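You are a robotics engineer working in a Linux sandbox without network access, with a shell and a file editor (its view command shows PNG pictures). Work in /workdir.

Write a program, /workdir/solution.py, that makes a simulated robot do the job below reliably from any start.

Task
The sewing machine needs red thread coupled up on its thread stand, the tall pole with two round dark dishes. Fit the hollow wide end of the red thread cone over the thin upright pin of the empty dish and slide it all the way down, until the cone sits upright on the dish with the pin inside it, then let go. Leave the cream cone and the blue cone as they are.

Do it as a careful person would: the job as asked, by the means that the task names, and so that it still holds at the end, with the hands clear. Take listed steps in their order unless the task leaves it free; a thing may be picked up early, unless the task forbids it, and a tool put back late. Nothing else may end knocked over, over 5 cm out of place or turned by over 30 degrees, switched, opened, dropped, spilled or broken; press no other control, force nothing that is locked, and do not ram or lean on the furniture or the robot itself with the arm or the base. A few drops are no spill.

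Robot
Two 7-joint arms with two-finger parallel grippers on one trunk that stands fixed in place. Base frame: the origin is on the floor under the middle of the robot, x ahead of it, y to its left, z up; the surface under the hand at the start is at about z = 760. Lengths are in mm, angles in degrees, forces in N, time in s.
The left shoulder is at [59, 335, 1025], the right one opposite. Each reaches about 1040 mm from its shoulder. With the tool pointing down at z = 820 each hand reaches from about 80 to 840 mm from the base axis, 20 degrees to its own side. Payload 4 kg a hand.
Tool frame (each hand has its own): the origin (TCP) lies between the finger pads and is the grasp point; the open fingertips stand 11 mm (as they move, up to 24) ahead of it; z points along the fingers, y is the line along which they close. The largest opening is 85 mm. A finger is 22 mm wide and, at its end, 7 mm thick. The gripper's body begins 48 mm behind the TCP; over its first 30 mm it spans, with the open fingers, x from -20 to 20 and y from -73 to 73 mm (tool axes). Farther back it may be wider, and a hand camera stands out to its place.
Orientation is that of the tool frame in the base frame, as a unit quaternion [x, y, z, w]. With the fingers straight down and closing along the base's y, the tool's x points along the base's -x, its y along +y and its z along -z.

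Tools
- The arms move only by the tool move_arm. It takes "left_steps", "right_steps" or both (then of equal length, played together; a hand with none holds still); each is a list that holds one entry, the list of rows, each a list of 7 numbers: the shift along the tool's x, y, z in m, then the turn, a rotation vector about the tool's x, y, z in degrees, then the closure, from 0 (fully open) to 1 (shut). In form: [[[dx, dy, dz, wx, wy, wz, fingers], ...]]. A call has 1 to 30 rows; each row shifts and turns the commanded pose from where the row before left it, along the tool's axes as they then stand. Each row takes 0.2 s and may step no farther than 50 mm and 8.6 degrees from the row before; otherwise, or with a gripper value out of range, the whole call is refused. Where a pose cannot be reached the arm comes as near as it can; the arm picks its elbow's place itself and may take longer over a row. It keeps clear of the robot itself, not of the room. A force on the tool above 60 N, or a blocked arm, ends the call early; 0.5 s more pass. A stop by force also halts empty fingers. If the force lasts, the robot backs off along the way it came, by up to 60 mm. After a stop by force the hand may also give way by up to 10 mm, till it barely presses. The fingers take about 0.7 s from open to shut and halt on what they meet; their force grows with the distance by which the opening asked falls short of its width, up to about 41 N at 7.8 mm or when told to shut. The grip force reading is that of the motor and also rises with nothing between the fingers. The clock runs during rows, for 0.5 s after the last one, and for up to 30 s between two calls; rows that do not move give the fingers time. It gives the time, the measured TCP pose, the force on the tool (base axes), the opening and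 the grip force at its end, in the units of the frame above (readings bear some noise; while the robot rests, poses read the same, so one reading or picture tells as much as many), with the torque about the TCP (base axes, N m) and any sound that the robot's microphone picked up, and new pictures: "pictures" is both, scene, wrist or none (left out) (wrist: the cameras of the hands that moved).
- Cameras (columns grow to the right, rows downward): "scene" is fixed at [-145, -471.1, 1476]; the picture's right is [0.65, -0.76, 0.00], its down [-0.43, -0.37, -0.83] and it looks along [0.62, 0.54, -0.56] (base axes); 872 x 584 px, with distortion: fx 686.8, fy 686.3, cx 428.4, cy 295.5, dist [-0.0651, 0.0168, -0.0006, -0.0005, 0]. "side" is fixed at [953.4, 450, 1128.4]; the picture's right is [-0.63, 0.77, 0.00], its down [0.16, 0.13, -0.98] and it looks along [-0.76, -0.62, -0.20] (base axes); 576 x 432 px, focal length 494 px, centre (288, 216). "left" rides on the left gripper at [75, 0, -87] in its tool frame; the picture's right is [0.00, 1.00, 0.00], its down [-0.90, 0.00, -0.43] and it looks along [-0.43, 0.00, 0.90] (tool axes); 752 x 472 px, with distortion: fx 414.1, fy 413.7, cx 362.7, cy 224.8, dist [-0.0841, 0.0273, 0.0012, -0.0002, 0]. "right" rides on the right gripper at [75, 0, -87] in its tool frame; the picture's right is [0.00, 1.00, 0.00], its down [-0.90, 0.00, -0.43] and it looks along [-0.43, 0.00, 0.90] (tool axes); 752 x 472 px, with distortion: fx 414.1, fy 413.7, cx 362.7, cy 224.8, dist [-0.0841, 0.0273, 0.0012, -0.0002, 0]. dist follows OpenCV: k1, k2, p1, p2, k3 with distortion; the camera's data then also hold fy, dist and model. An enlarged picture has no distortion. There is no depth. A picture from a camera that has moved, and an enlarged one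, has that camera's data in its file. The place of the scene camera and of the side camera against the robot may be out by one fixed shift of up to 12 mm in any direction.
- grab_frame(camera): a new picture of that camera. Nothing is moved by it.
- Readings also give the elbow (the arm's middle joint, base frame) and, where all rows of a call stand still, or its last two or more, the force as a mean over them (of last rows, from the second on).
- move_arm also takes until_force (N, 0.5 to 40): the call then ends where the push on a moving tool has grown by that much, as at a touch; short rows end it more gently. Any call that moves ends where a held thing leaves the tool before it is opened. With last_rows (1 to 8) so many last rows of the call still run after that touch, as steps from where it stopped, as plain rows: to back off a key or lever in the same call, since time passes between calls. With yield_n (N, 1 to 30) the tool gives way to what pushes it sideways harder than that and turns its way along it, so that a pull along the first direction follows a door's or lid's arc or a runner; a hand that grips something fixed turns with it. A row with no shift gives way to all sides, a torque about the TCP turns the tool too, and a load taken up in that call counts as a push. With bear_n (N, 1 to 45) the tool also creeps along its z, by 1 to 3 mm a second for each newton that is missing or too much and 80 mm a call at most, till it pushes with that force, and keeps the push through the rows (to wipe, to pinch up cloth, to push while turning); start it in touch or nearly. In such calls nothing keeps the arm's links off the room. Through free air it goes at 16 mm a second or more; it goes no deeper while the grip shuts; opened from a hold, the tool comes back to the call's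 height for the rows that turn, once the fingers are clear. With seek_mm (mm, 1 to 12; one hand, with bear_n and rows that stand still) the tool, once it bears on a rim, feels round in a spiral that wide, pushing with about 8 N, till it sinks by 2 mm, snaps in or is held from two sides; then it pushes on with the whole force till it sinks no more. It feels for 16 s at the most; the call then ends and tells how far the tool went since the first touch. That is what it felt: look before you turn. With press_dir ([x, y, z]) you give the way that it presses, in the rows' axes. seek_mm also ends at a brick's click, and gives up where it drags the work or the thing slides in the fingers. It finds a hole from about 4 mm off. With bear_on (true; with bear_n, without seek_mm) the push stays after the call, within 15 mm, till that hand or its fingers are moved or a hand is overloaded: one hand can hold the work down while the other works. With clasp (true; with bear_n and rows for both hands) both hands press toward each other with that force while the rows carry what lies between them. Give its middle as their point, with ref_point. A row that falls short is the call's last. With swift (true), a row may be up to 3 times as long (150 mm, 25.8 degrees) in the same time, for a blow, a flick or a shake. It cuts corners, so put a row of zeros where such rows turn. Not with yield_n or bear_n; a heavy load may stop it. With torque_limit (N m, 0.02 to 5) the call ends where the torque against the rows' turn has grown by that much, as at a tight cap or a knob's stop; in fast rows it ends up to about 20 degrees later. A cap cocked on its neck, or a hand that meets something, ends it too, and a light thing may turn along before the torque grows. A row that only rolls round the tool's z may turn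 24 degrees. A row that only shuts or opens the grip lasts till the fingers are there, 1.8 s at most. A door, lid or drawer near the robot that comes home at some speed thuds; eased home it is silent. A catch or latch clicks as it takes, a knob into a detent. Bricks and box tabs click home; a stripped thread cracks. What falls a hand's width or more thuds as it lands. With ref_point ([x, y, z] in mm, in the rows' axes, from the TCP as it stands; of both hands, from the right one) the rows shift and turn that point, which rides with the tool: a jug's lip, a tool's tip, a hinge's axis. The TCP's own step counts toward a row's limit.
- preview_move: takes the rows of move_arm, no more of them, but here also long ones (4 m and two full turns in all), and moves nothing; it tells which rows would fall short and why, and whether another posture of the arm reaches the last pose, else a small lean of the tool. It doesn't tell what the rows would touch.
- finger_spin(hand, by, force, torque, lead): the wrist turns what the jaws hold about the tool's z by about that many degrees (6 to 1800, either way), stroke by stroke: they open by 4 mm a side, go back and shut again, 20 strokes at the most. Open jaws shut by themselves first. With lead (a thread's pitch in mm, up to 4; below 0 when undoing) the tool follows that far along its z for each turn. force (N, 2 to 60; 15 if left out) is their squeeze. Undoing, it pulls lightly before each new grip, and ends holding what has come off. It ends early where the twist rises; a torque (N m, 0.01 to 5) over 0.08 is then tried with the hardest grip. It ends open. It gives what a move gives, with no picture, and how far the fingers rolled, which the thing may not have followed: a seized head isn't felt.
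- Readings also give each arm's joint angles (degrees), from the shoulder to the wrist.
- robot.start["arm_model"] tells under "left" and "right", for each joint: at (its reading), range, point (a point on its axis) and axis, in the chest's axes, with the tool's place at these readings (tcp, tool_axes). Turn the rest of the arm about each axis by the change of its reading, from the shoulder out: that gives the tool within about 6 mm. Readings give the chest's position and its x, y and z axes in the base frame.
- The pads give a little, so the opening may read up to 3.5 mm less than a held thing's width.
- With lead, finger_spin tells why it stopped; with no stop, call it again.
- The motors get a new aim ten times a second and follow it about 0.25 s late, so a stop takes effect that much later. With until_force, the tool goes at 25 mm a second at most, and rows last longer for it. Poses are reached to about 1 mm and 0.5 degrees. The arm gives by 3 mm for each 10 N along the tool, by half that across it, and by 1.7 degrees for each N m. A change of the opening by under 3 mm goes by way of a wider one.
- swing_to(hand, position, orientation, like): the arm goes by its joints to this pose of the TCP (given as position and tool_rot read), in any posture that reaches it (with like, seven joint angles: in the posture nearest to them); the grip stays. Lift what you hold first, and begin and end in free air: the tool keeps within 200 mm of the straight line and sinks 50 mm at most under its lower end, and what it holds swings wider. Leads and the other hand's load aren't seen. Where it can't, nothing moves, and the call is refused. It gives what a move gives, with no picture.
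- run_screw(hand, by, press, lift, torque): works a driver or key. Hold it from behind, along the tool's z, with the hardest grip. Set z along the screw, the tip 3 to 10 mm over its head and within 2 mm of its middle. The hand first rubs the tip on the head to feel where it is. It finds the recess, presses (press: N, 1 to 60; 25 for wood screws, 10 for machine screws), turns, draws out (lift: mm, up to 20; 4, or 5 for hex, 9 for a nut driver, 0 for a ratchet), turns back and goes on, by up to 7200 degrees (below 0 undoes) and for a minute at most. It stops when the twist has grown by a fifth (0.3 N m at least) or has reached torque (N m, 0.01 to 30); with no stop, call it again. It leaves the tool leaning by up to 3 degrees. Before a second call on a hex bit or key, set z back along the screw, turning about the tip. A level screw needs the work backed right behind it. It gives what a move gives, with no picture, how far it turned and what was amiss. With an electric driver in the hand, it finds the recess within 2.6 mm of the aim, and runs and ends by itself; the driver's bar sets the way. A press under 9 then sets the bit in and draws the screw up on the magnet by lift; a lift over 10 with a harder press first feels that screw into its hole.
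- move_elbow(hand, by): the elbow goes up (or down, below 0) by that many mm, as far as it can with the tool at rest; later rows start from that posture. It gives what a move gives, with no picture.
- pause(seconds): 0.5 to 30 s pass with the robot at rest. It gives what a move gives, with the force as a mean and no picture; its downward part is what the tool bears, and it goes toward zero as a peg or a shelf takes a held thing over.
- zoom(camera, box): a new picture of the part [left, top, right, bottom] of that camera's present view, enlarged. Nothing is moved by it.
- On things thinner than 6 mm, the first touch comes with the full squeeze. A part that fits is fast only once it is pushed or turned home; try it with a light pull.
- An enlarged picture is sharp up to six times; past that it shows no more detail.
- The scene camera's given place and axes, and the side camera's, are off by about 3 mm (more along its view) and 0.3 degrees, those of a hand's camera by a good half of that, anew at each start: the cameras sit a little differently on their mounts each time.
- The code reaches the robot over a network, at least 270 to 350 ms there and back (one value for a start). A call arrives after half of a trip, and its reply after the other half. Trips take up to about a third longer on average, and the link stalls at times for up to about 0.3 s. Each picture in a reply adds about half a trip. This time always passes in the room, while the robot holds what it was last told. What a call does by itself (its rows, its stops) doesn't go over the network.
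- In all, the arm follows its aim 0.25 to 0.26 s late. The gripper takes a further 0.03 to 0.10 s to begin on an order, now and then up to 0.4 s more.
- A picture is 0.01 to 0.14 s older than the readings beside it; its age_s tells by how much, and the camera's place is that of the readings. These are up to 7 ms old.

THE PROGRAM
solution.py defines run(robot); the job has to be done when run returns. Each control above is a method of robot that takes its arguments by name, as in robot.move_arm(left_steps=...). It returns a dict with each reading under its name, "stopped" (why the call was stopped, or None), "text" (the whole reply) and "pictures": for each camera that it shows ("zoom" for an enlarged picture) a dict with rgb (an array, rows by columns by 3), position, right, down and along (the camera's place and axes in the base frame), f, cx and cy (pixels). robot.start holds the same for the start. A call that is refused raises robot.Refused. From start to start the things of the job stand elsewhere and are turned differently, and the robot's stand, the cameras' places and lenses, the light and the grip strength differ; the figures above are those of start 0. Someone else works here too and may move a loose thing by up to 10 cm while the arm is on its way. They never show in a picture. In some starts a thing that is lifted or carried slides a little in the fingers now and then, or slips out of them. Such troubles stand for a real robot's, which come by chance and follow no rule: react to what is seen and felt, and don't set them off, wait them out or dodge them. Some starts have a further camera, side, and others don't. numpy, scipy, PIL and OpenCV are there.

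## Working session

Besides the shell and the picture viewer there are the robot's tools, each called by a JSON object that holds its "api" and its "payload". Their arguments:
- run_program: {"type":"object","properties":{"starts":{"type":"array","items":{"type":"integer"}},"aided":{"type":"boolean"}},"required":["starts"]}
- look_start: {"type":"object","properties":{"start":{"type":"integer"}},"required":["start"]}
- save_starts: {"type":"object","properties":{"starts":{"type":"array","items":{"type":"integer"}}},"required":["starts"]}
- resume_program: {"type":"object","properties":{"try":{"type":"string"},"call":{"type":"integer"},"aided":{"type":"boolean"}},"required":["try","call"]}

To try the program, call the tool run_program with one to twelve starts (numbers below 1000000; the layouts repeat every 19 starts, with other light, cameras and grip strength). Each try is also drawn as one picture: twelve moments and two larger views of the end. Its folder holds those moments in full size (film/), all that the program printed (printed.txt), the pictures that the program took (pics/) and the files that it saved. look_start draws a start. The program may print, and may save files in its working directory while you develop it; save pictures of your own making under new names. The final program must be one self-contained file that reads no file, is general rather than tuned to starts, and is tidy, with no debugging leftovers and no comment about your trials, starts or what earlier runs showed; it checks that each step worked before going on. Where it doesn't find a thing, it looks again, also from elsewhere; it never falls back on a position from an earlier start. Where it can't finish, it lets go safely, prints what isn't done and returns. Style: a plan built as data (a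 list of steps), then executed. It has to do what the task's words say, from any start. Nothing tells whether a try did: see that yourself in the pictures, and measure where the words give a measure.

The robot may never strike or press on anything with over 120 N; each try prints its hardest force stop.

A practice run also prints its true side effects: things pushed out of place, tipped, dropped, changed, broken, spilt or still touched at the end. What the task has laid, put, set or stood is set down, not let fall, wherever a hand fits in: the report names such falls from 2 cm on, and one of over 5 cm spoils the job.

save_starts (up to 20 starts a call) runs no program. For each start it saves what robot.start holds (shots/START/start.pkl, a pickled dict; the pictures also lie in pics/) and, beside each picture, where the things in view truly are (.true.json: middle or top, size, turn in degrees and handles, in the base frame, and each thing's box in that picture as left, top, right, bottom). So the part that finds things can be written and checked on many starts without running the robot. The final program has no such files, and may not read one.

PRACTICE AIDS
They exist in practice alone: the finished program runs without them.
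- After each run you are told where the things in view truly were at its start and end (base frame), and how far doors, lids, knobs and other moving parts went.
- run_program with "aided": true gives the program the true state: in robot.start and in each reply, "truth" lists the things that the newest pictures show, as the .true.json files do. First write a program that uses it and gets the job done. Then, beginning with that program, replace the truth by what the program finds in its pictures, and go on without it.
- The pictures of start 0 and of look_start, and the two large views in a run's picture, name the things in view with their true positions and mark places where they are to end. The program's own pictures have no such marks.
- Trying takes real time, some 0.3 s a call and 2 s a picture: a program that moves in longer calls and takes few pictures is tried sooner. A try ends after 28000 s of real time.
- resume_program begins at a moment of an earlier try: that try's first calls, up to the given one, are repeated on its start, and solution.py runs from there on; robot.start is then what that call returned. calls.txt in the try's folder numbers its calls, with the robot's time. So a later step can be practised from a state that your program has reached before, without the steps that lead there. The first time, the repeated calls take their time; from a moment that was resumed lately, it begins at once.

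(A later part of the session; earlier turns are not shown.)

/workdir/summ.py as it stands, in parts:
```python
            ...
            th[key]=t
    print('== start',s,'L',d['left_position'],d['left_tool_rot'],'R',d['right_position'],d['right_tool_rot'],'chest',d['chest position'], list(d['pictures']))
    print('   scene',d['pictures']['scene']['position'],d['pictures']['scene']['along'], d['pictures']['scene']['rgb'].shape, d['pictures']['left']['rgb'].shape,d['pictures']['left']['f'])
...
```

View /workdir/m_scene_0.png

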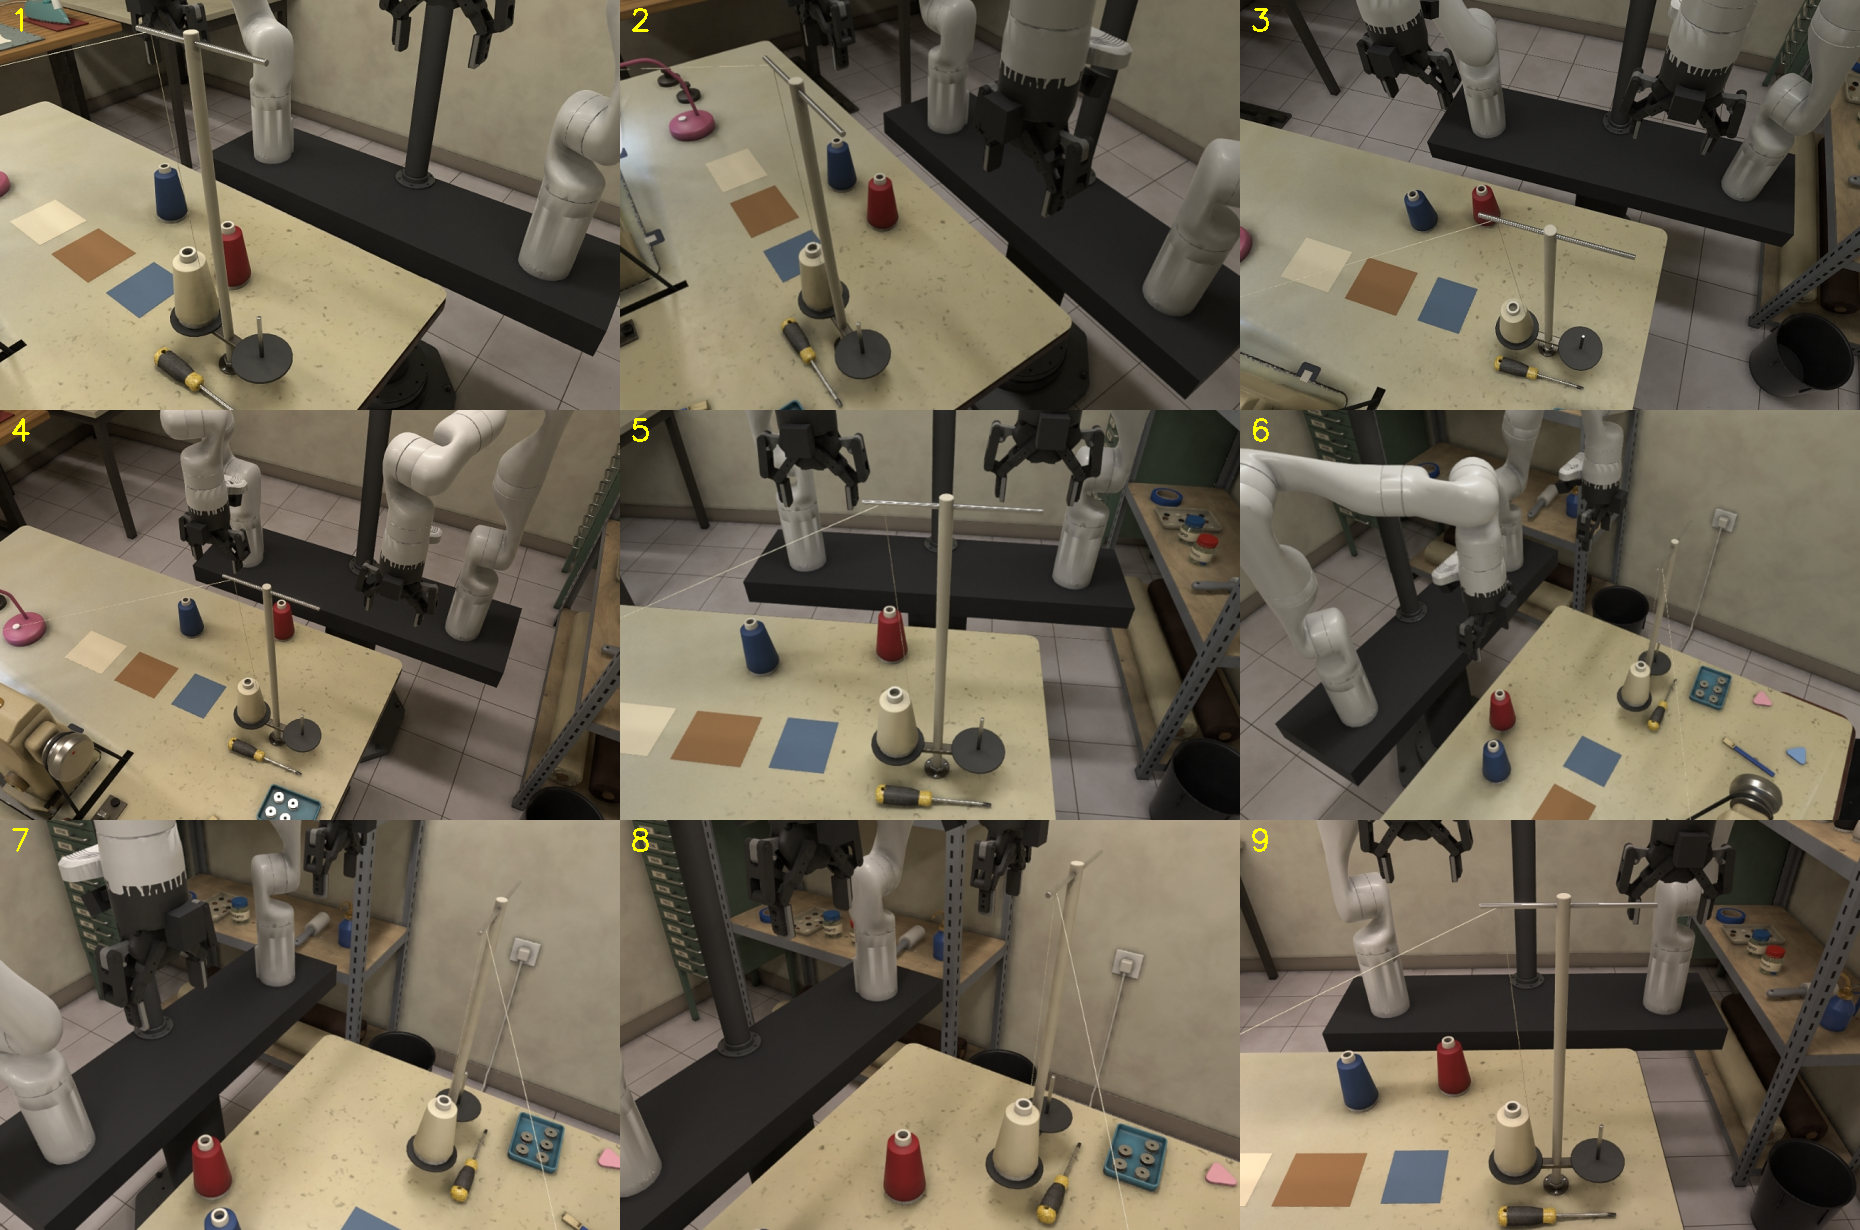

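View /workdir/m_side_0.png

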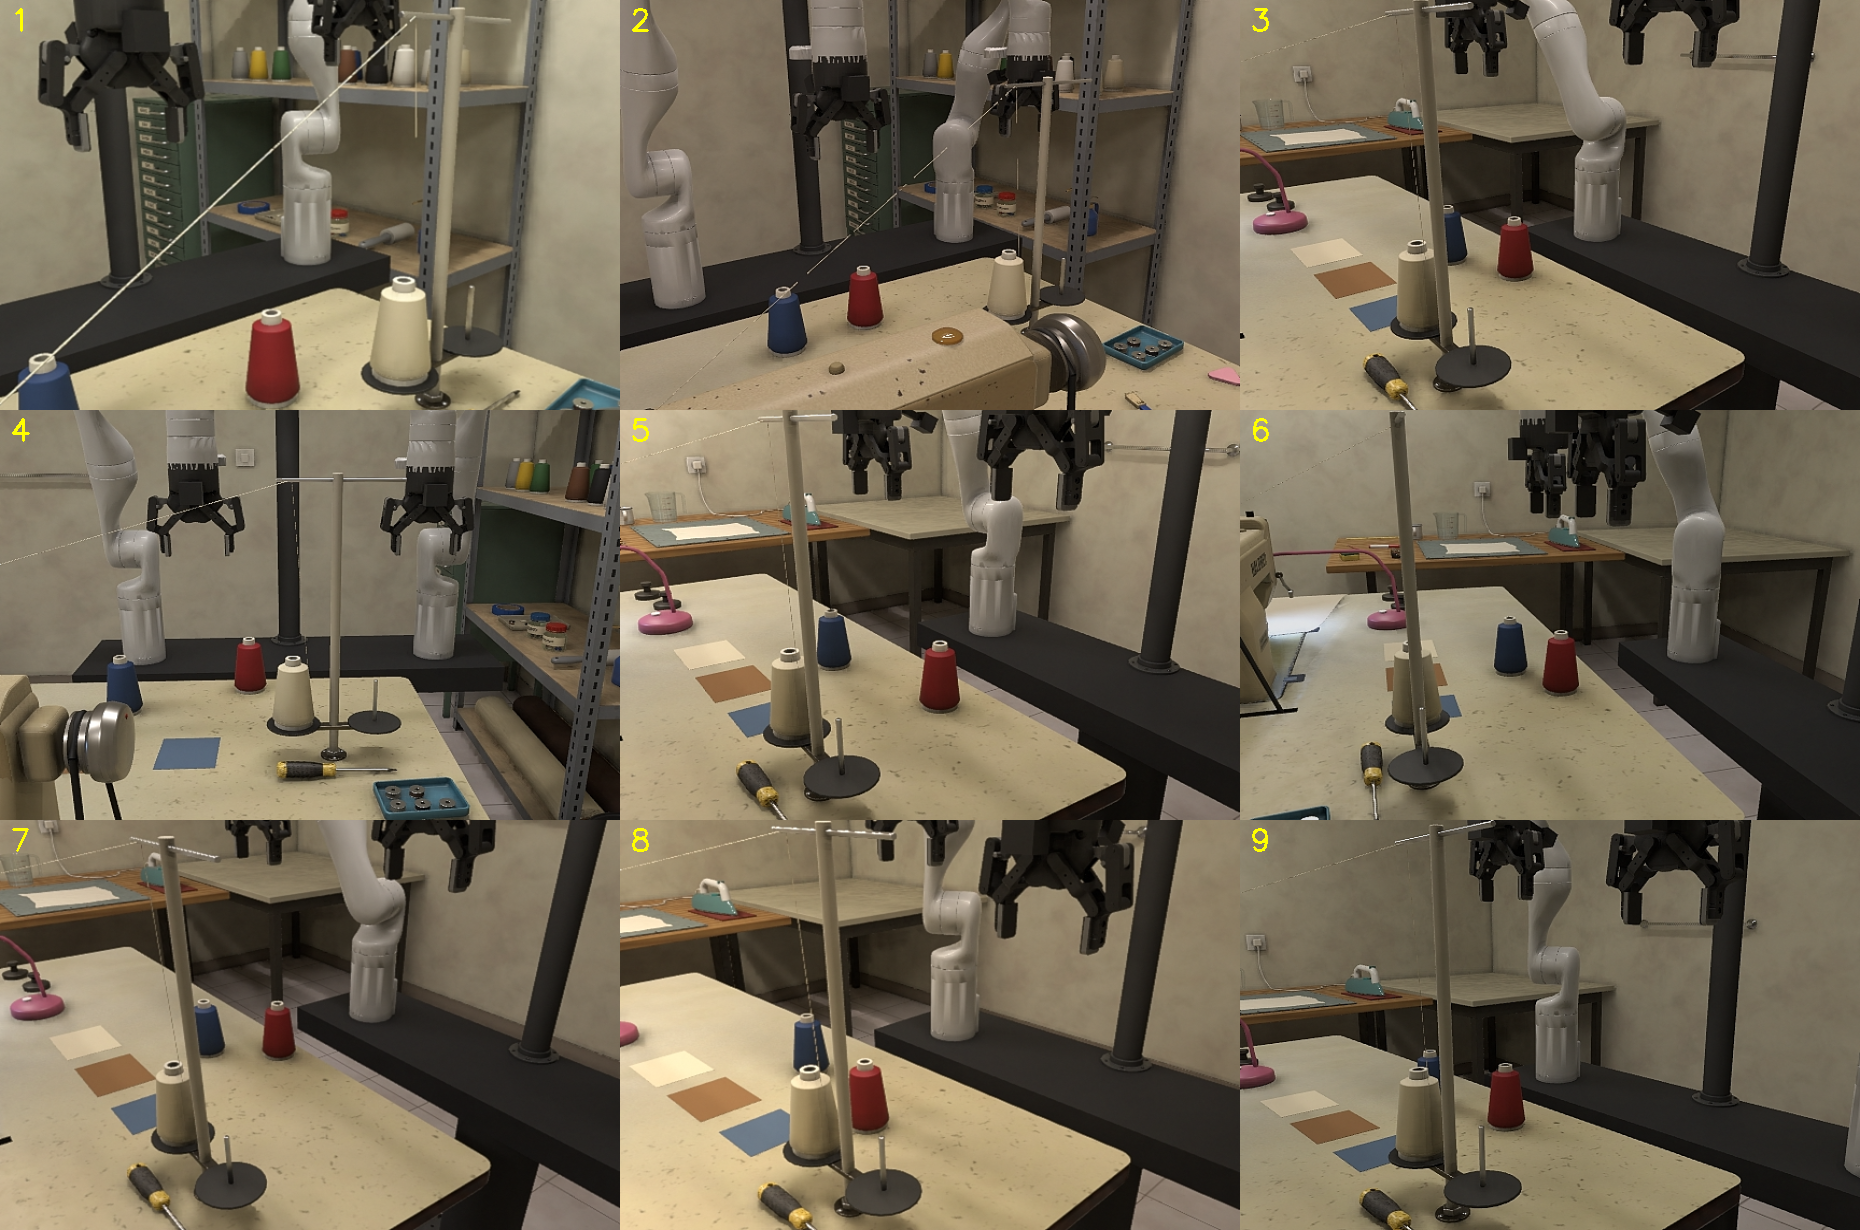

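View /workdir/m_right_0.png

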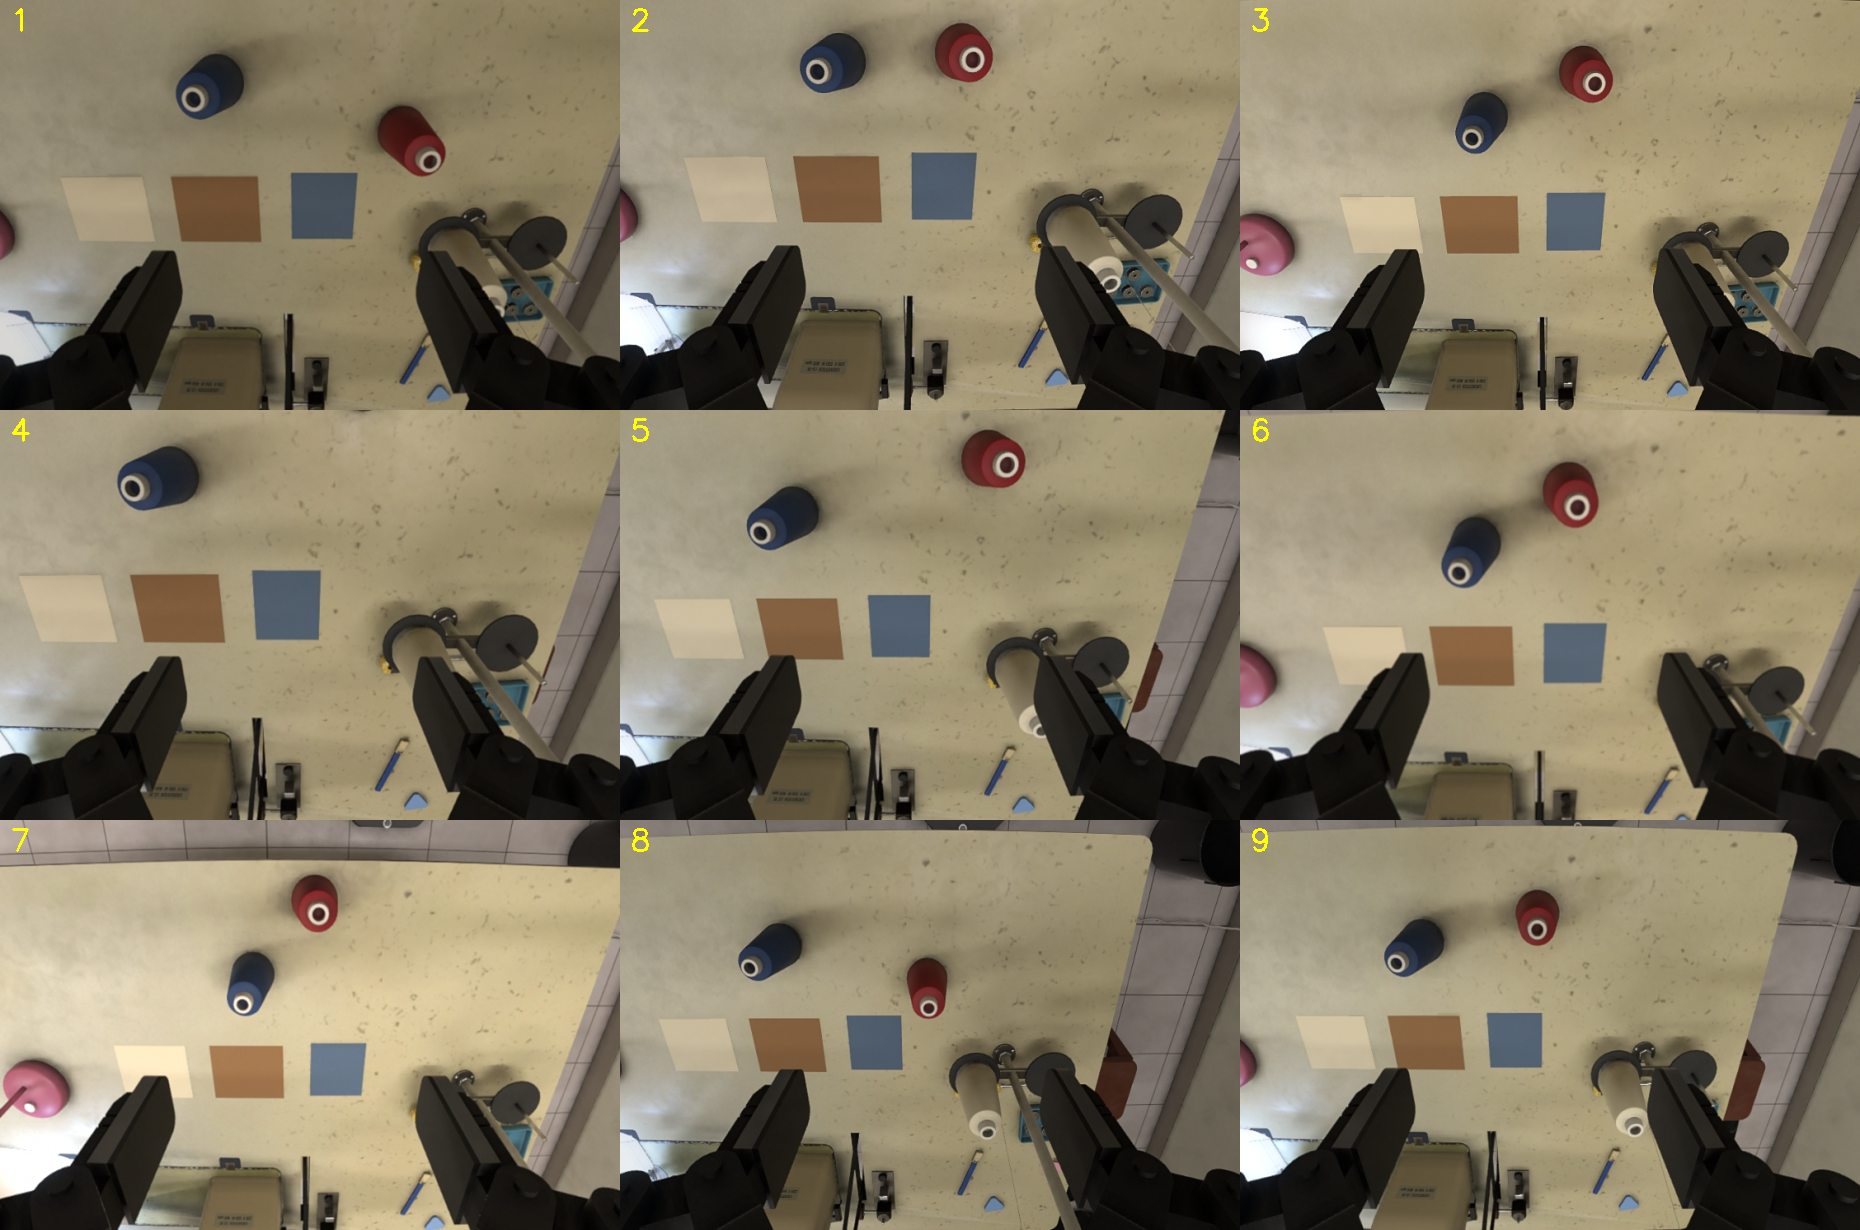

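```bash
cd /workdir; cat > geo.py <<'E'
import pickle, json, glob, numpy as np, cv2
def load(s): return pickle.load(open(f'/workdir/shots/{s}/start.pkl','rb'))
def Rof(p): return np.array([p['right'],p['down'],p['along']],float)
def Kof(p): return np.array([[p['f'],0,p['cx']],[0,p.get('fy',p['f']),p['cy']],[0,0,1.]])
def proj(p,X):
    X=np.atleast_2d(np.asarray(X,float)); c=(X-np.asarray(p['position']))@Rof(p).T
    x=c[:,0]/c[:,2]; y=c[:,1]/c[:,2]
    k1,k2,p1,p2,k3=p.get('dist',[0]*5)
    r2=x*x+y*y; k=1+k1*r2+k2*r2*r2+k3*r2**3
    xd=x*k+2*p1*x*y+p2*(r2+2*x*x); yd=y*k+p1*(r2+2*y*y)+2*p2*x*y
    return np.stack([p['f']*xd+p['cx'],p.get('fy',p['f'])*yd+p['cy']],1)
def ray(p,uv):
    uv=np.atleast_2d(np.asarray(uv,float))
    n=cv2.undistortPoints(uv[:,None,:],Kof(p),np.asarray(p.get('dist',[0]*5),float))[:,0]
    d=np.c_[n,np.ones(len(n))]@Rof(p)
    return d/np.linalg.norm(d,axis=1,keepdims=True)
def tri(obs):
    A=np.zeros((3,3));b=np.zeros(3)
    for p,uv in obs:
        d=ray(p,uv)[0];M=np.eye(3)-np.outer(d,d);A+=M;b+=M@np.asarray(p['position'])
    return np.linalg.solve(A,b)
def truth(s):
    th={}
    for f in glob.glob(f'/workdir/shots/{s}/pics/*.true.json'):
        for t in json.load(open(f))['things']:
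            th[(t['name'],tuple(t.get('centre',t.get('top',[]))))]=t
    dish=[k[1] for k in th if 'dish' in k[0]][0]
    cones=[k[1] for k in th if 'cone' in k[0]]
    red=[c for c in cones if c[2]<850 and not (abs(c[0]-dish[0]+185)<1 and abs(c[1]-dish[1]+410)<1)][0]
    return np.array(red),np.array(dish)
E
python3 - <<'E'
import sys; sys.path.insert(0,'/workdir')
from geo import *
ims=[]
for s,c in [(9,'side'),(4,'side'),(1,'side'),(5,'scene')]:
    d=load(s); p=d['pictures'][c]; red,dish=truth(s)
    im=cv2.resize(p['rgb'][:,:,::-1],None,fx=3,fy=3,interpolation=cv2.INTER_CUBIC)
    for z in range(760,1220,20):
        uv=(proj(p,[dish[0],dish[1]+0,z])[0]+.5)*3
        cv2.line(im,(int(uv[0])+15,int(uv[1])),(int(uv[0])+30,int(uv[1])),(0,255,0),1)
        cv2.putText(im,str(z),(int(uv[0])+32,int(uv[1])+4),0,.4,(0,255,0),1)
    cv2.imwrite(f'/workdir/t_{s}.png',im)
E
```

```text
(no output)
```

View /workdir/t_4.png

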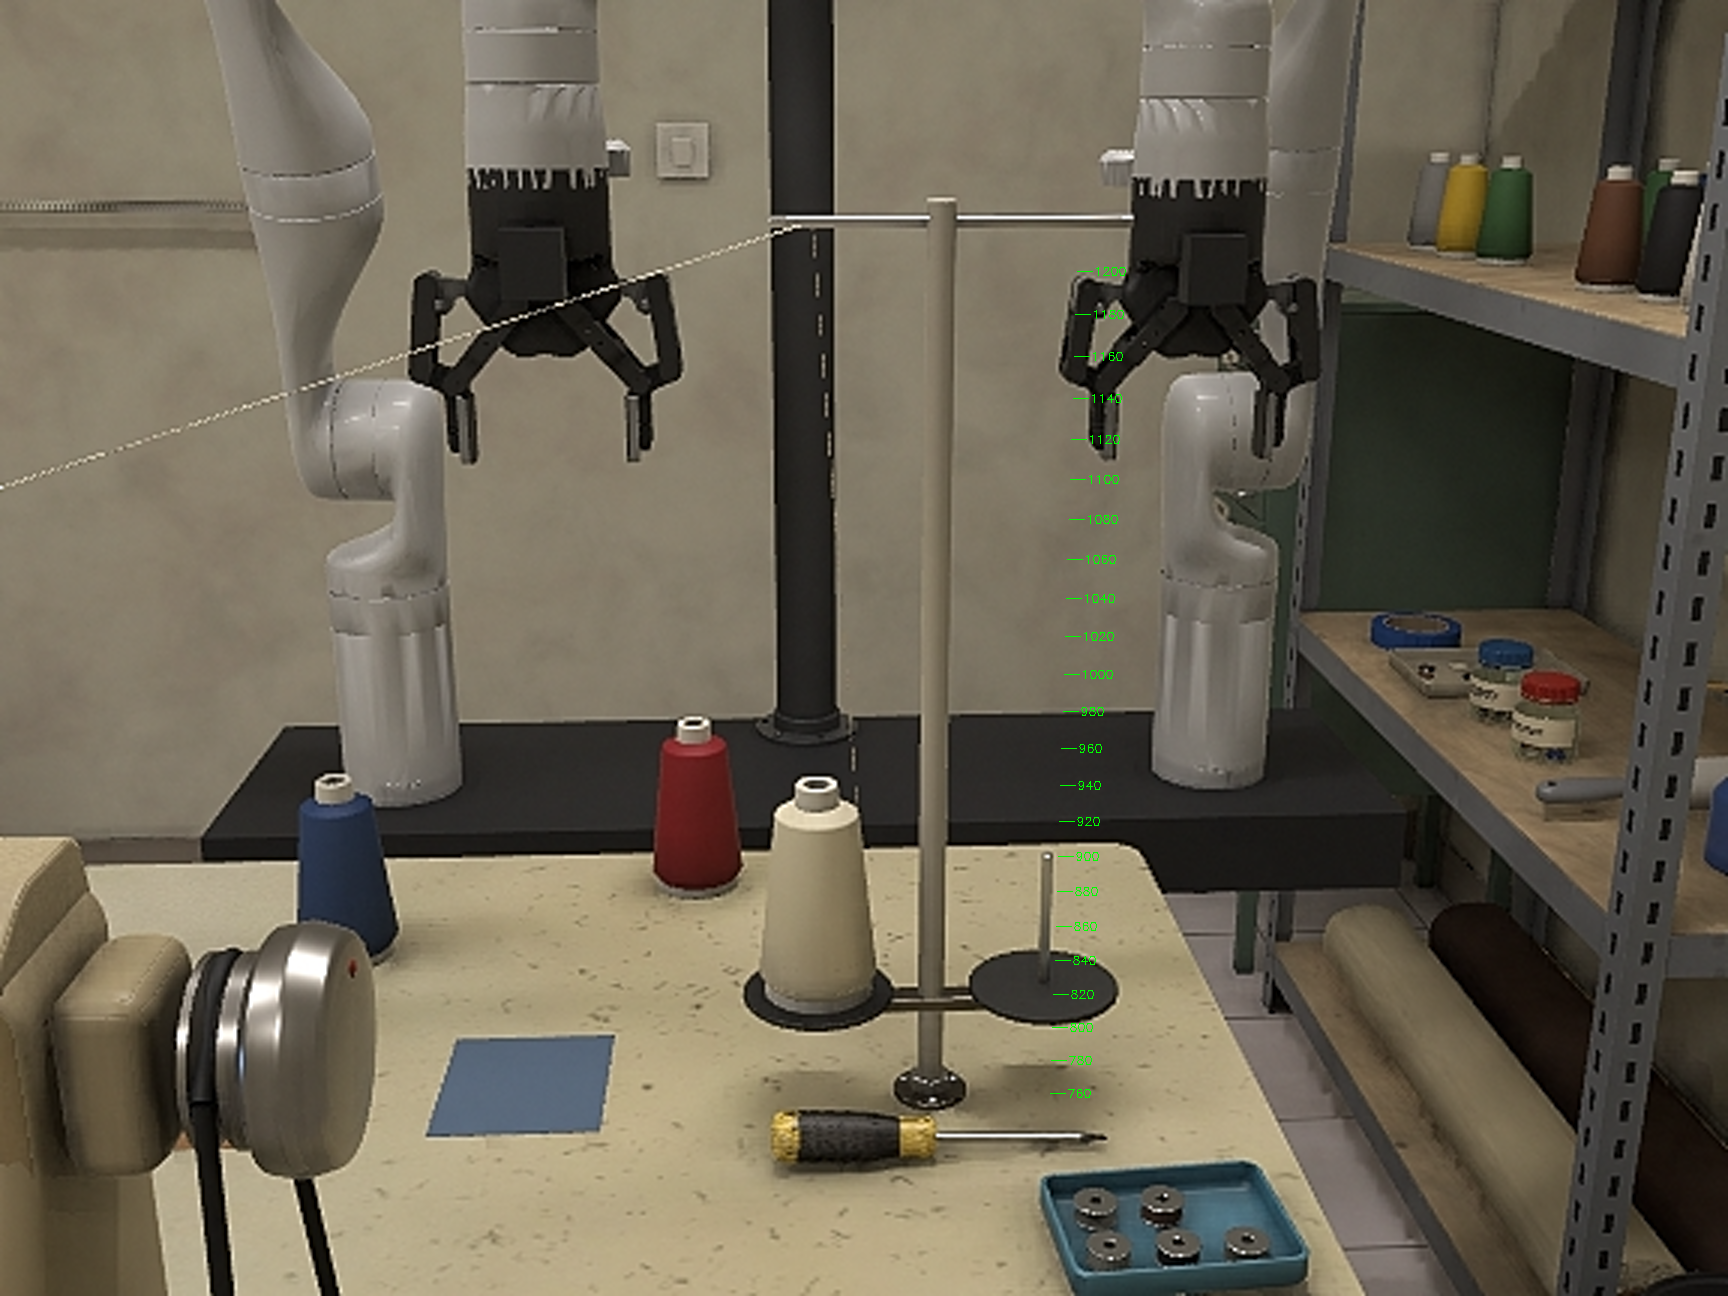

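View /workdir/t_9.png

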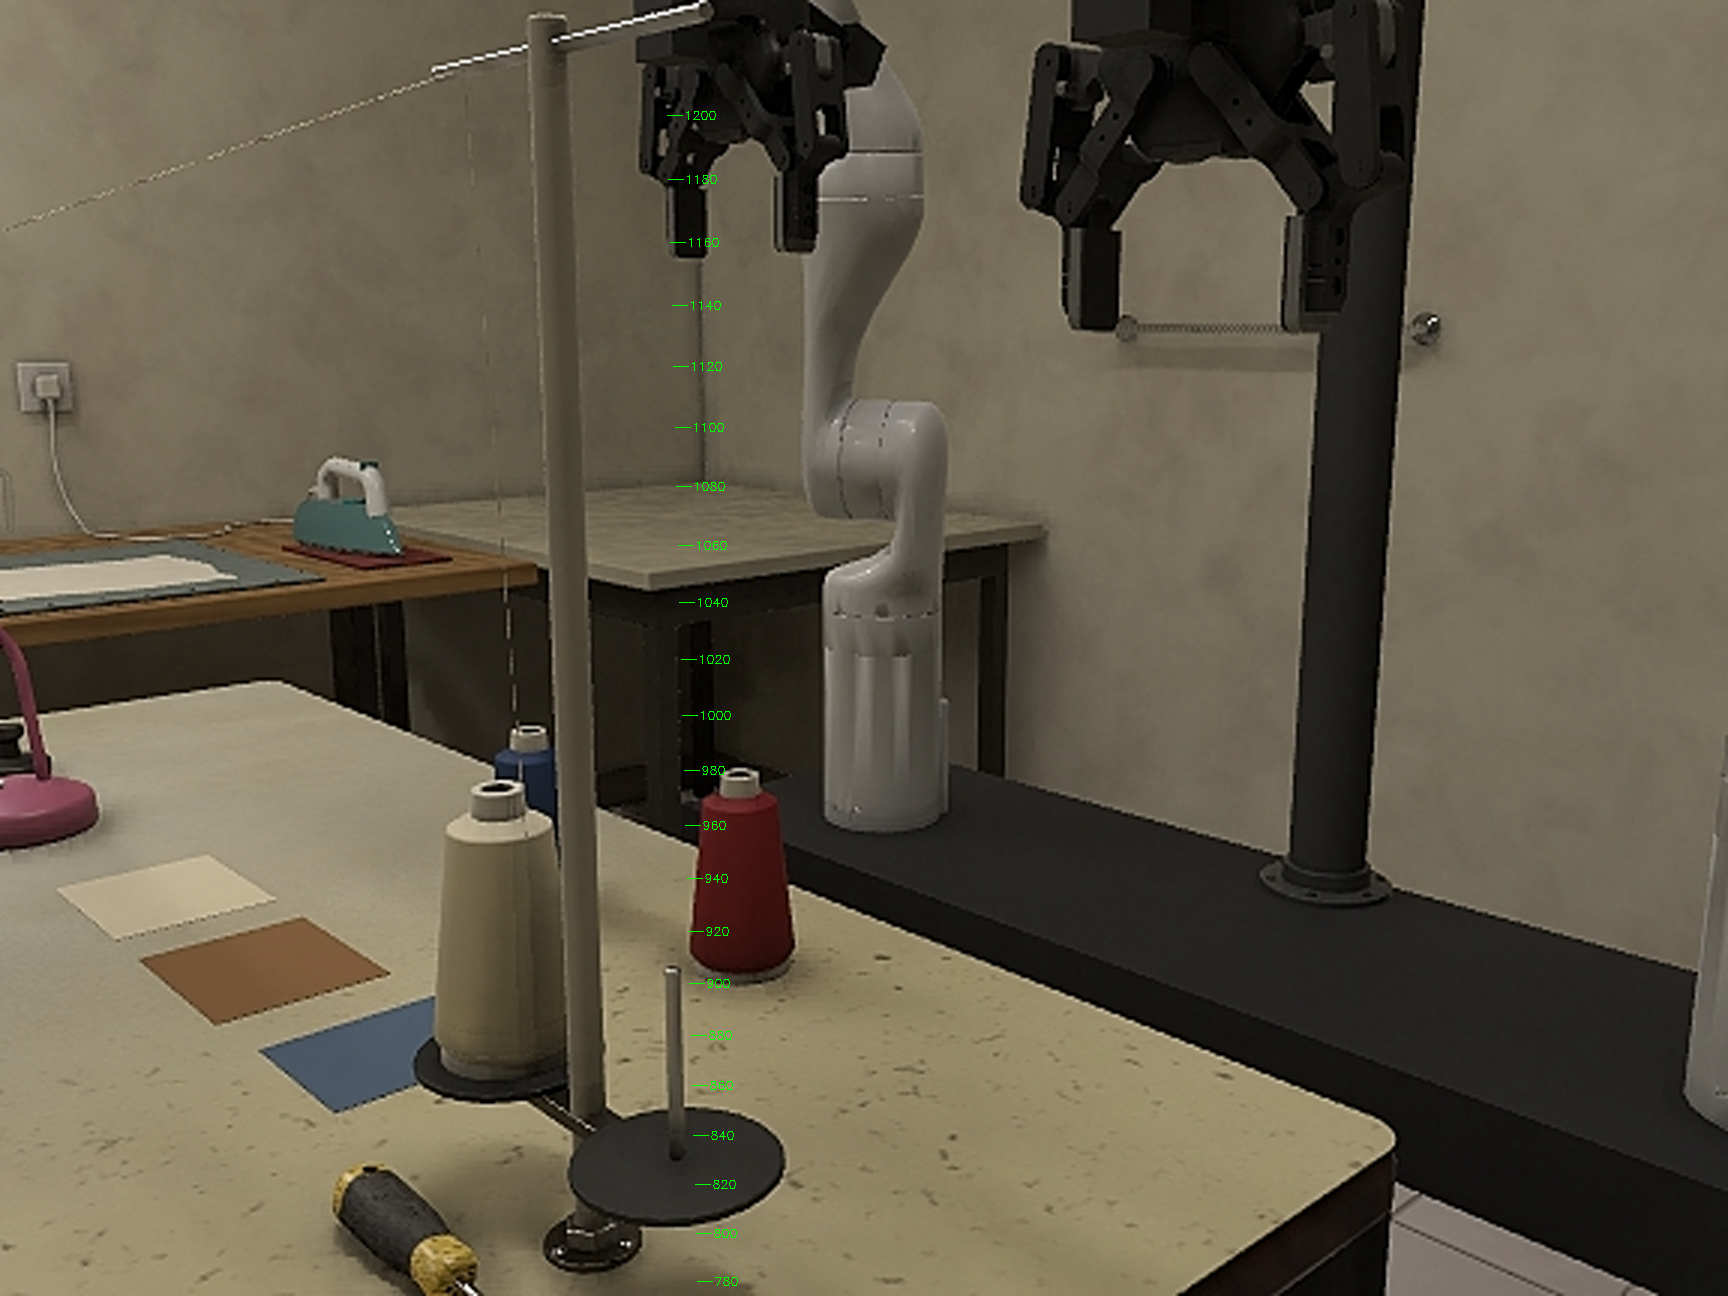

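```bash
cd /workdir; cat > kin.py <<'E'
import numpy as np
from scipy.spatial.transform import Rotation as Rot
from scipy.optimize import least_squares
from geo import load
D=load(0)
def fk(hand,q,d=D):
    m=d['arm_model'][hand]; R=np.eye(3); t=np.zeros(3); pts=[]
    for i in range(7):
        p=np.array(m['point'][i]); a=np.array(m['axis'][i])
        pts.append(R@p+t)
        Ri=Rot.from_rotvec(a/np.linalg.norm(a)*np.radians(q[i]-m['at'][i])).as_matrix()
        t=t+R@(p-Ri@p); R=R@Ri
    c=np.array(d['chest position'])
    return R@np.array(m['tcp'])+t+c, R@np.array(m['tool_axes']).T, np.array(pts)+c
def tool(yaw,pitch,up=True):
    y,p=np.radians([yaw,pitch])
    z=np.array([np.cos(y)*np.cos(p),np.sin(y)*np.cos(p),-np.sin(p)])
    x=np.array([np.cos(y)*np.sin(p),np.sin(y)*np.sin(p),np.cos(p)])*(1 if up else -1)
    return np.stack([x,np.cross(z,x),z],1)
def ik(hand,p,R,q0,w=0.02):
    rg=np.array(D['arm_model'][hand]['range'])
    def f(q):
        P,RR,pts=fk(hand,q)
        return np.r_[P-p,Rot.from_matrix(RR@R.T).as_rotvec()*300,(q-q0)*w]
    r=least_squares(f,np.clip(q0,rg[:,0]+1,rg[:,1]-1),bounds=(rg[:,0],rg[:,1]))
    return r.x,np.linalg.norm(r.fun[:6])
if __name__=='__main__':
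    np.set_printoptions(precision=0,suppress=True,linewidth=200)
    q0=np.array([-13,18,-51,81,14,87,-37.])
    for pitch in (20,35,50):
      print('pitch',pitch)
      for p,yaw in [((283,-139,835),-55),((452,-75,835),-45),((347,-264,835),-60),((386,-42,835),-45),((285,-40,835),-55),((250,0,835),-55),((530,110,900),-45),((530,160,980),-45),((630,60,980),-45),((630,160,900),-45),((430,210,1000),-45)]:
        q,e=ik('left',np.array(p,float),tool(yaw,pitch),q0)
        P,R,pts=fk('left',q)
        print(p,yaw,q,round(e,1),'elbow',pts[3],'wrist',pts[5])
E
python3 kin.py
```

```text
pitch 20
(283, -139, 835) -55 [ 67.  63. -12. 143. -20. -97.   2.] 0.0 elbow [ 213.  -10. 1219.] wrist [116.  99. 941.]
(452, -75, 835) -45 [ 33.  61. -18. 137.  -2. -87.  16.] 0.0 elbow [ 373.  136. 1229.] wrist [246. 131. 941.]
(347, -264, 835) -60 [ 54.  59. -18. 119.  -9. -69.  16.] 0.0 elbow [ 274.   40. 1242.] wrist [202. -12. 941.]
(386, -42, 835) -45 [   4.  120.  -83.  145.    8. -107.  106.] 13.1 elbow [429. 316. 822.] wrist [185. 152. 935.]
(285, -40, 835) -55 [  17.  126.  -70.  145.   27. -115.  105.] 64.4 elbow [391. 237. 782.] wrist [110. 145. 888.]
(250, 0, 835) -55 [  96.   91.   -4.  145.  -58. -117.  -41.] 95.7 elbow [  22.  -89. 1015.] wrist [ 30. 173. 842.]
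(530, 110, 900) -45 [-24.  54. -37. 140.  29. -58.  31.] 0.0 elbow [ 367.  472. 1275.] wrist [ 324.  316. 1006.]
(530, 160, 980) -45 [-45.  41. -52. 138.  40. -39.  17.] 0.0 elbow [ 249.  528. 1344.] wrist [ 324.  366. 1086.]
(630, 60, 980) -45 [-18.  42. -40. 120.  30. -35.  11.] 0.0 elbow [ 324.  424. 1339.] wrist [ 424.  266. 1086.]
(630, 160, 900) -45 [-37.  58. -45. 121.  43. -35.  22.] 0.0 elbow [ 342.  548. 1249.] wrist [ 424.  366. 1006.]
(430, 210, 1000) -45 [-79.  48. -80. 145.  48. -18.  17.] 22.8 elbow [ 107.  638. 1308.] wrist [ 250.  431. 1120.]
pitch 35
(283, -139, 835) -55 [ 63.  46. -13. 139. -23. -62.   9.] 0.0 elbow [ 200.   65. 1321.] wrist [ 138.   69. 1012.]
(452, -75, 835) -45 [ 36.  46. -14. 132.  -8. -53.  12.] 0.0 elbow [ 305.  158. 1321.] wrist [ 273.  104. 1012.]
(347, -264, 835) -60 [ 61.  48.  -8. 114. -14. -38.  12.] 0.0 elbow [ 214.   60. 1309.] wrist [ 220.  -44. 1012.]
(386, -42, 835) -45 [ 42.  47. -15. 145. -13. -67.  10.] 0.0 elbow [ 292.  132. 1315.] wrist [ 207.  137. 1013.]
(285, -40, 835) -55 [  19.   85.  -85.  145.  -42. -101.   72.] 45.7 elbow [ 459.  201. 1066.] wrist [ 158.  116. 1035.]
(250, 0, 835) -55 [  29.   77.  -85.  145.  -57. -104.   59.] 84.2 elbow [ 422.  140. 1126.] wrist [ 116.  104. 1060.]
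(530, 110, 900) -45 [-17.  37. -33. 134.  26. -33.  14.] 0.0 elbow [ 297.  408. 1363.] wrist [ 351.  289. 1077.]
(530, 160, 980) -45 [-47.  32. -61. 130.  45. -12.  -1.] 0.0 elbow [ 200.  494. 1386.] wrist [ 351.  339. 1158.]
(630, 60, 980) -45 [-16.  35. -43. 111.  38.  -8.  -5.] 0.0 elbow [ 289.  404. 1370.] wrist [ 451.  239. 1158.]
(630, 160, 900) -45 [-31.  47. -44. 116.  44. -15.   7.] 0.0 elbow [ 316.  494. 1316.] wrist [ 451.  339. 1077.]
(430, 210, 1000) -45 [-82.  35. -92. 142.  48.  -4.   0.] 0.0 elbow [  80.  567. 1372.] wrist [ 251.  389. 1178.]
pitch 50
(283, -139, 835) -55 [ 72.  34.   3. 130. -21. -24.   7.] 0.0 elbow [ 138.  108. 1374.] wrist [ 169.   24. 1072.]
(452, -75, 835) -45 [ 47.  36.   1. 122.  -2. -18.   0.] 0.0 elbow [ 235.  153. 1364.] wrist [ 311.   66. 1072.]
(347, -264, 835) -60 [ 72.  43.   9. 103.  11.  -6. -18.] 0.0 elbow [ 156.   59. 1332.] wrist [ 248.  -92. 1072.]
(386, -42, 835) -45 [ 48.  33.  -5. 135. -13. -28.   8.] 0.0 elbow [ 218.  165. 1378.] wrist [ 245.   99. 1072.]
(285, -40, 835) -55 [ 43.  34. -25. 145. -26. -41.  22.] 0.2 elbow [ 235.  176. 1375.] wrist [ 171.  123. 1072.]
(250, 0, 835) -55 [ 17.  63. -84. 145. -66. -77.  65.] 33.1 elbow [ 418.  230. 1223.] wrist [ 152.  125. 1093.]
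(530, 110, 900) -45 [-13.  30. -36. 123.  38.  -4.  -7.] 0.0 elbow [ 260.  384. 1391.] wrist [ 389.  251. 1137.]
(530, 160, 980) -45 [-46.  34. -74. 118.  43.  18.  -6.] 0.0 elbow [ 210.  502. 1379.] wrist [ 389.  301. 1217.]
(630, 60, 980) -45 [-18.  40. -57.  97.  43.  24. -10.] 0.0 elbow [ 309.  420. 1352.] wrist [ 489.  201. 1217.]
(630, 160, 900) -45 [-30.  46. -55. 106.  50.  14.  -4.] 0.0 elbow [ 315.  489. 1319.] wrist [ 489.  301. 1137.]
(430, 210, 1000) -45 [ -73.   42. -106.  131.   58.   31.  -21.] 0.0 elbow [ 129.  601. 1340.] wrist [ 290.  351. 1237.]
```

```bash
cd /workdir; cat > lib0.py <<'E'
import numpy as np, pickle
from scipy.spatial.transform import Rotation as Rot
np.set_printoptions(precision=1,suppress=True,linewidth=200)
def tool(yaw,pitch,roll=0):
    y,p=np.radians([yaw,pitch])
    z=np.array([np.cos(y)*np.cos(p),np.sin(y)*np.cos(p),-np.sin(p)])
    x=np.array([np.cos(y)*np.sin(p),np.sin(y)*np.sin(p),np.cos(p)])
    return np.stack([x,np.cross(z,x),z],1)@Rot.from_euler('z',roll,degrees=True).as_matrix()
class Bot:
    def __init__(s,robot):
        s.r=robot; s.last=robot.start; s.grip={'left':0.,'right':0.}; s.n=0
    def pose(s,h):
        return np.array(s.last[h+'_position'],float),Rot.from_quat(s.last[h+'_tool_rot']).as_matrix()
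    def note(s,res,tag=''):
        if 'left_position' in res: s.last=res
        print('---',tag,'stopped',res.get('stopped'))
        print(res['text'])
        if res.get('truth'):
            for t in res['truth'] if isinstance(res['truth'],list) else [res['truth']]:
                if 'cone' in str(t.get('name','cone')): print('   TRUE',t)
        if res.get('pictures'):
            pickle.dump(dict(res),open(f'obs_{s.n:02d}_{tag}.pkl','wb')); s.n+=1
        return res
    def rows(s,h,P,R=None,step=30,turn=7):
        p0,R0=s.pose(h)
        if R is None: R=R0
        w=Rot.from_matrix(R0.T@R).as_rotvec()
        n=int(max(1,np.ceil(np.linalg.norm(P-p0)/step),np.ceil(np.degrees(np.linalg.norm(w))/turn)))
        out=[];Rc=R0
        for i in range(n):
            d=Rc.T@((P-p0)/n)/1000
            out.append([*map(float,d),*map(float,np.degrees(w/n)),float(s.grip[h])])
            Rc=Rc@Rot.from_rotvec(w/n).as_matrix()
        return out
    def go(s,h,P,R=None,step=30,turn=7,tag='',**kw):
        rows=s.rows(h,np.array(P,float),R,step,turn)
        for i in range(0,len(rows),30):
            k=dict(kw)
            if i+30<len(rows): k.pop('pictures',None)
            res=s.note(s.r.move_arm(**{h+'_steps':[rows[i:i+30]]},**k),tag)
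            if res['stopped']: break
        return res
    def fingers(s,h,c,tag='',**kw):
        s.grip[h]=c
        return s.note(s.r.move_arm(**{h+'_steps':[[[0,0,0,0,0,0,c]]*2]},**kw),tag)
    def swing(s,h,P,R,like=None,tag=''):
        k={} if like is None else {'like':list(map(float,like))}
        return s.note(s.r.swing_to(hand=h,position=list(map(float,P)),orientation=list(map(float,Rot.from_matrix(R).as_quat())),**k),tag)
    def grab(s,c,tag=''):
        return s.note(s.r.grab_frame(camera=c),tag+c)
    def zoom(s,c,box,tag=''):
        return s.note(s.r.zoom(camera=c,box=list(map(int,box))),tag+'zoom'+c)
def proj(p,X):
    X=np.atleast_2d(np.asarray(X,float)); c=(X-np.asarray(p['position']))@np.array([p['right'],p['down'],p['along']]).T
    return np.stack([p['f']*c[:,0]/c[:,2]+p['cx'],p['f']*c[:,1]/c[:,2]+p['cy']],1)
E
cat lib0.py > solution.py; cat >> solution.py <<'E'
def run(robot):
    b=Bot(robot)
    print(robot.start['truth'])
    red=np.array([358.,-133,760]); dish=np.array([580.,110,824])
    b.go('right',[330,-330,1180],tag='park')
    R=tool(-45,30)
    G=red+[0,0,75]
    b.swing('left',G-R[:,2]*60+[0,0,130],R,like=[45,45,-15,135,-10,-60,10],tag='swing')
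    b.grab('left')
    b.go('left',G-R[:,2]*90,R,tag='pre',pictures='both')
    b.go('left',G,R,step=15,tag='at',pictures='both')
    b.fingers('left',1.,tag='shut',pictures='both')
    b.go('left',G+[0,0,30],R,step=10,tag='lift',pictures='both')
    b.note(robot.pause(seconds=1),'pause')
    P=np.array([440,0,1020.])
    b.go('left',P,tool(-10,30),tag='up',pictures='both')
    res=b.go('left',P,tool(-10,30,-150),tag='roll',pictures='both')
    p,RR=b.pose('left')
    c=p+RR@(R.T@np.array([0,0,-75.]))
    for cam in ('scene','side'):
        uv=proj(res['pictures'][cam] if cam in res['pictures'] else robot.start['pictures'][cam],c)[0]
        try: b.zoom(cam,[uv[0]-70,uv[1]-50,uv[0]+70,uv[1]+50])
        except robot.Refused as e: print(e)
    b.go('left',P,tool(-10,30),tag='back',pictures='both')
    R2=tool(-45,30)
    b.go('left',dish+[-100,30,75+95],R2,tag='near',pictures='both')
    b.go('left',dish+[0,0,75+95],R2,step=15,tag='over',pictures='both')
    b.go('left',dish+[0,0,75-3],R2,step=5,tag='down',pictures='both',until_force=4)
    b.fingers('left',0.2,tag='open',pictures='both')
    p,RR=b.pose('left')
    b.go('left',p-RR[:,2]*100,step=20,tag='away',pictures='both')
E
```

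```text
(no output)
```

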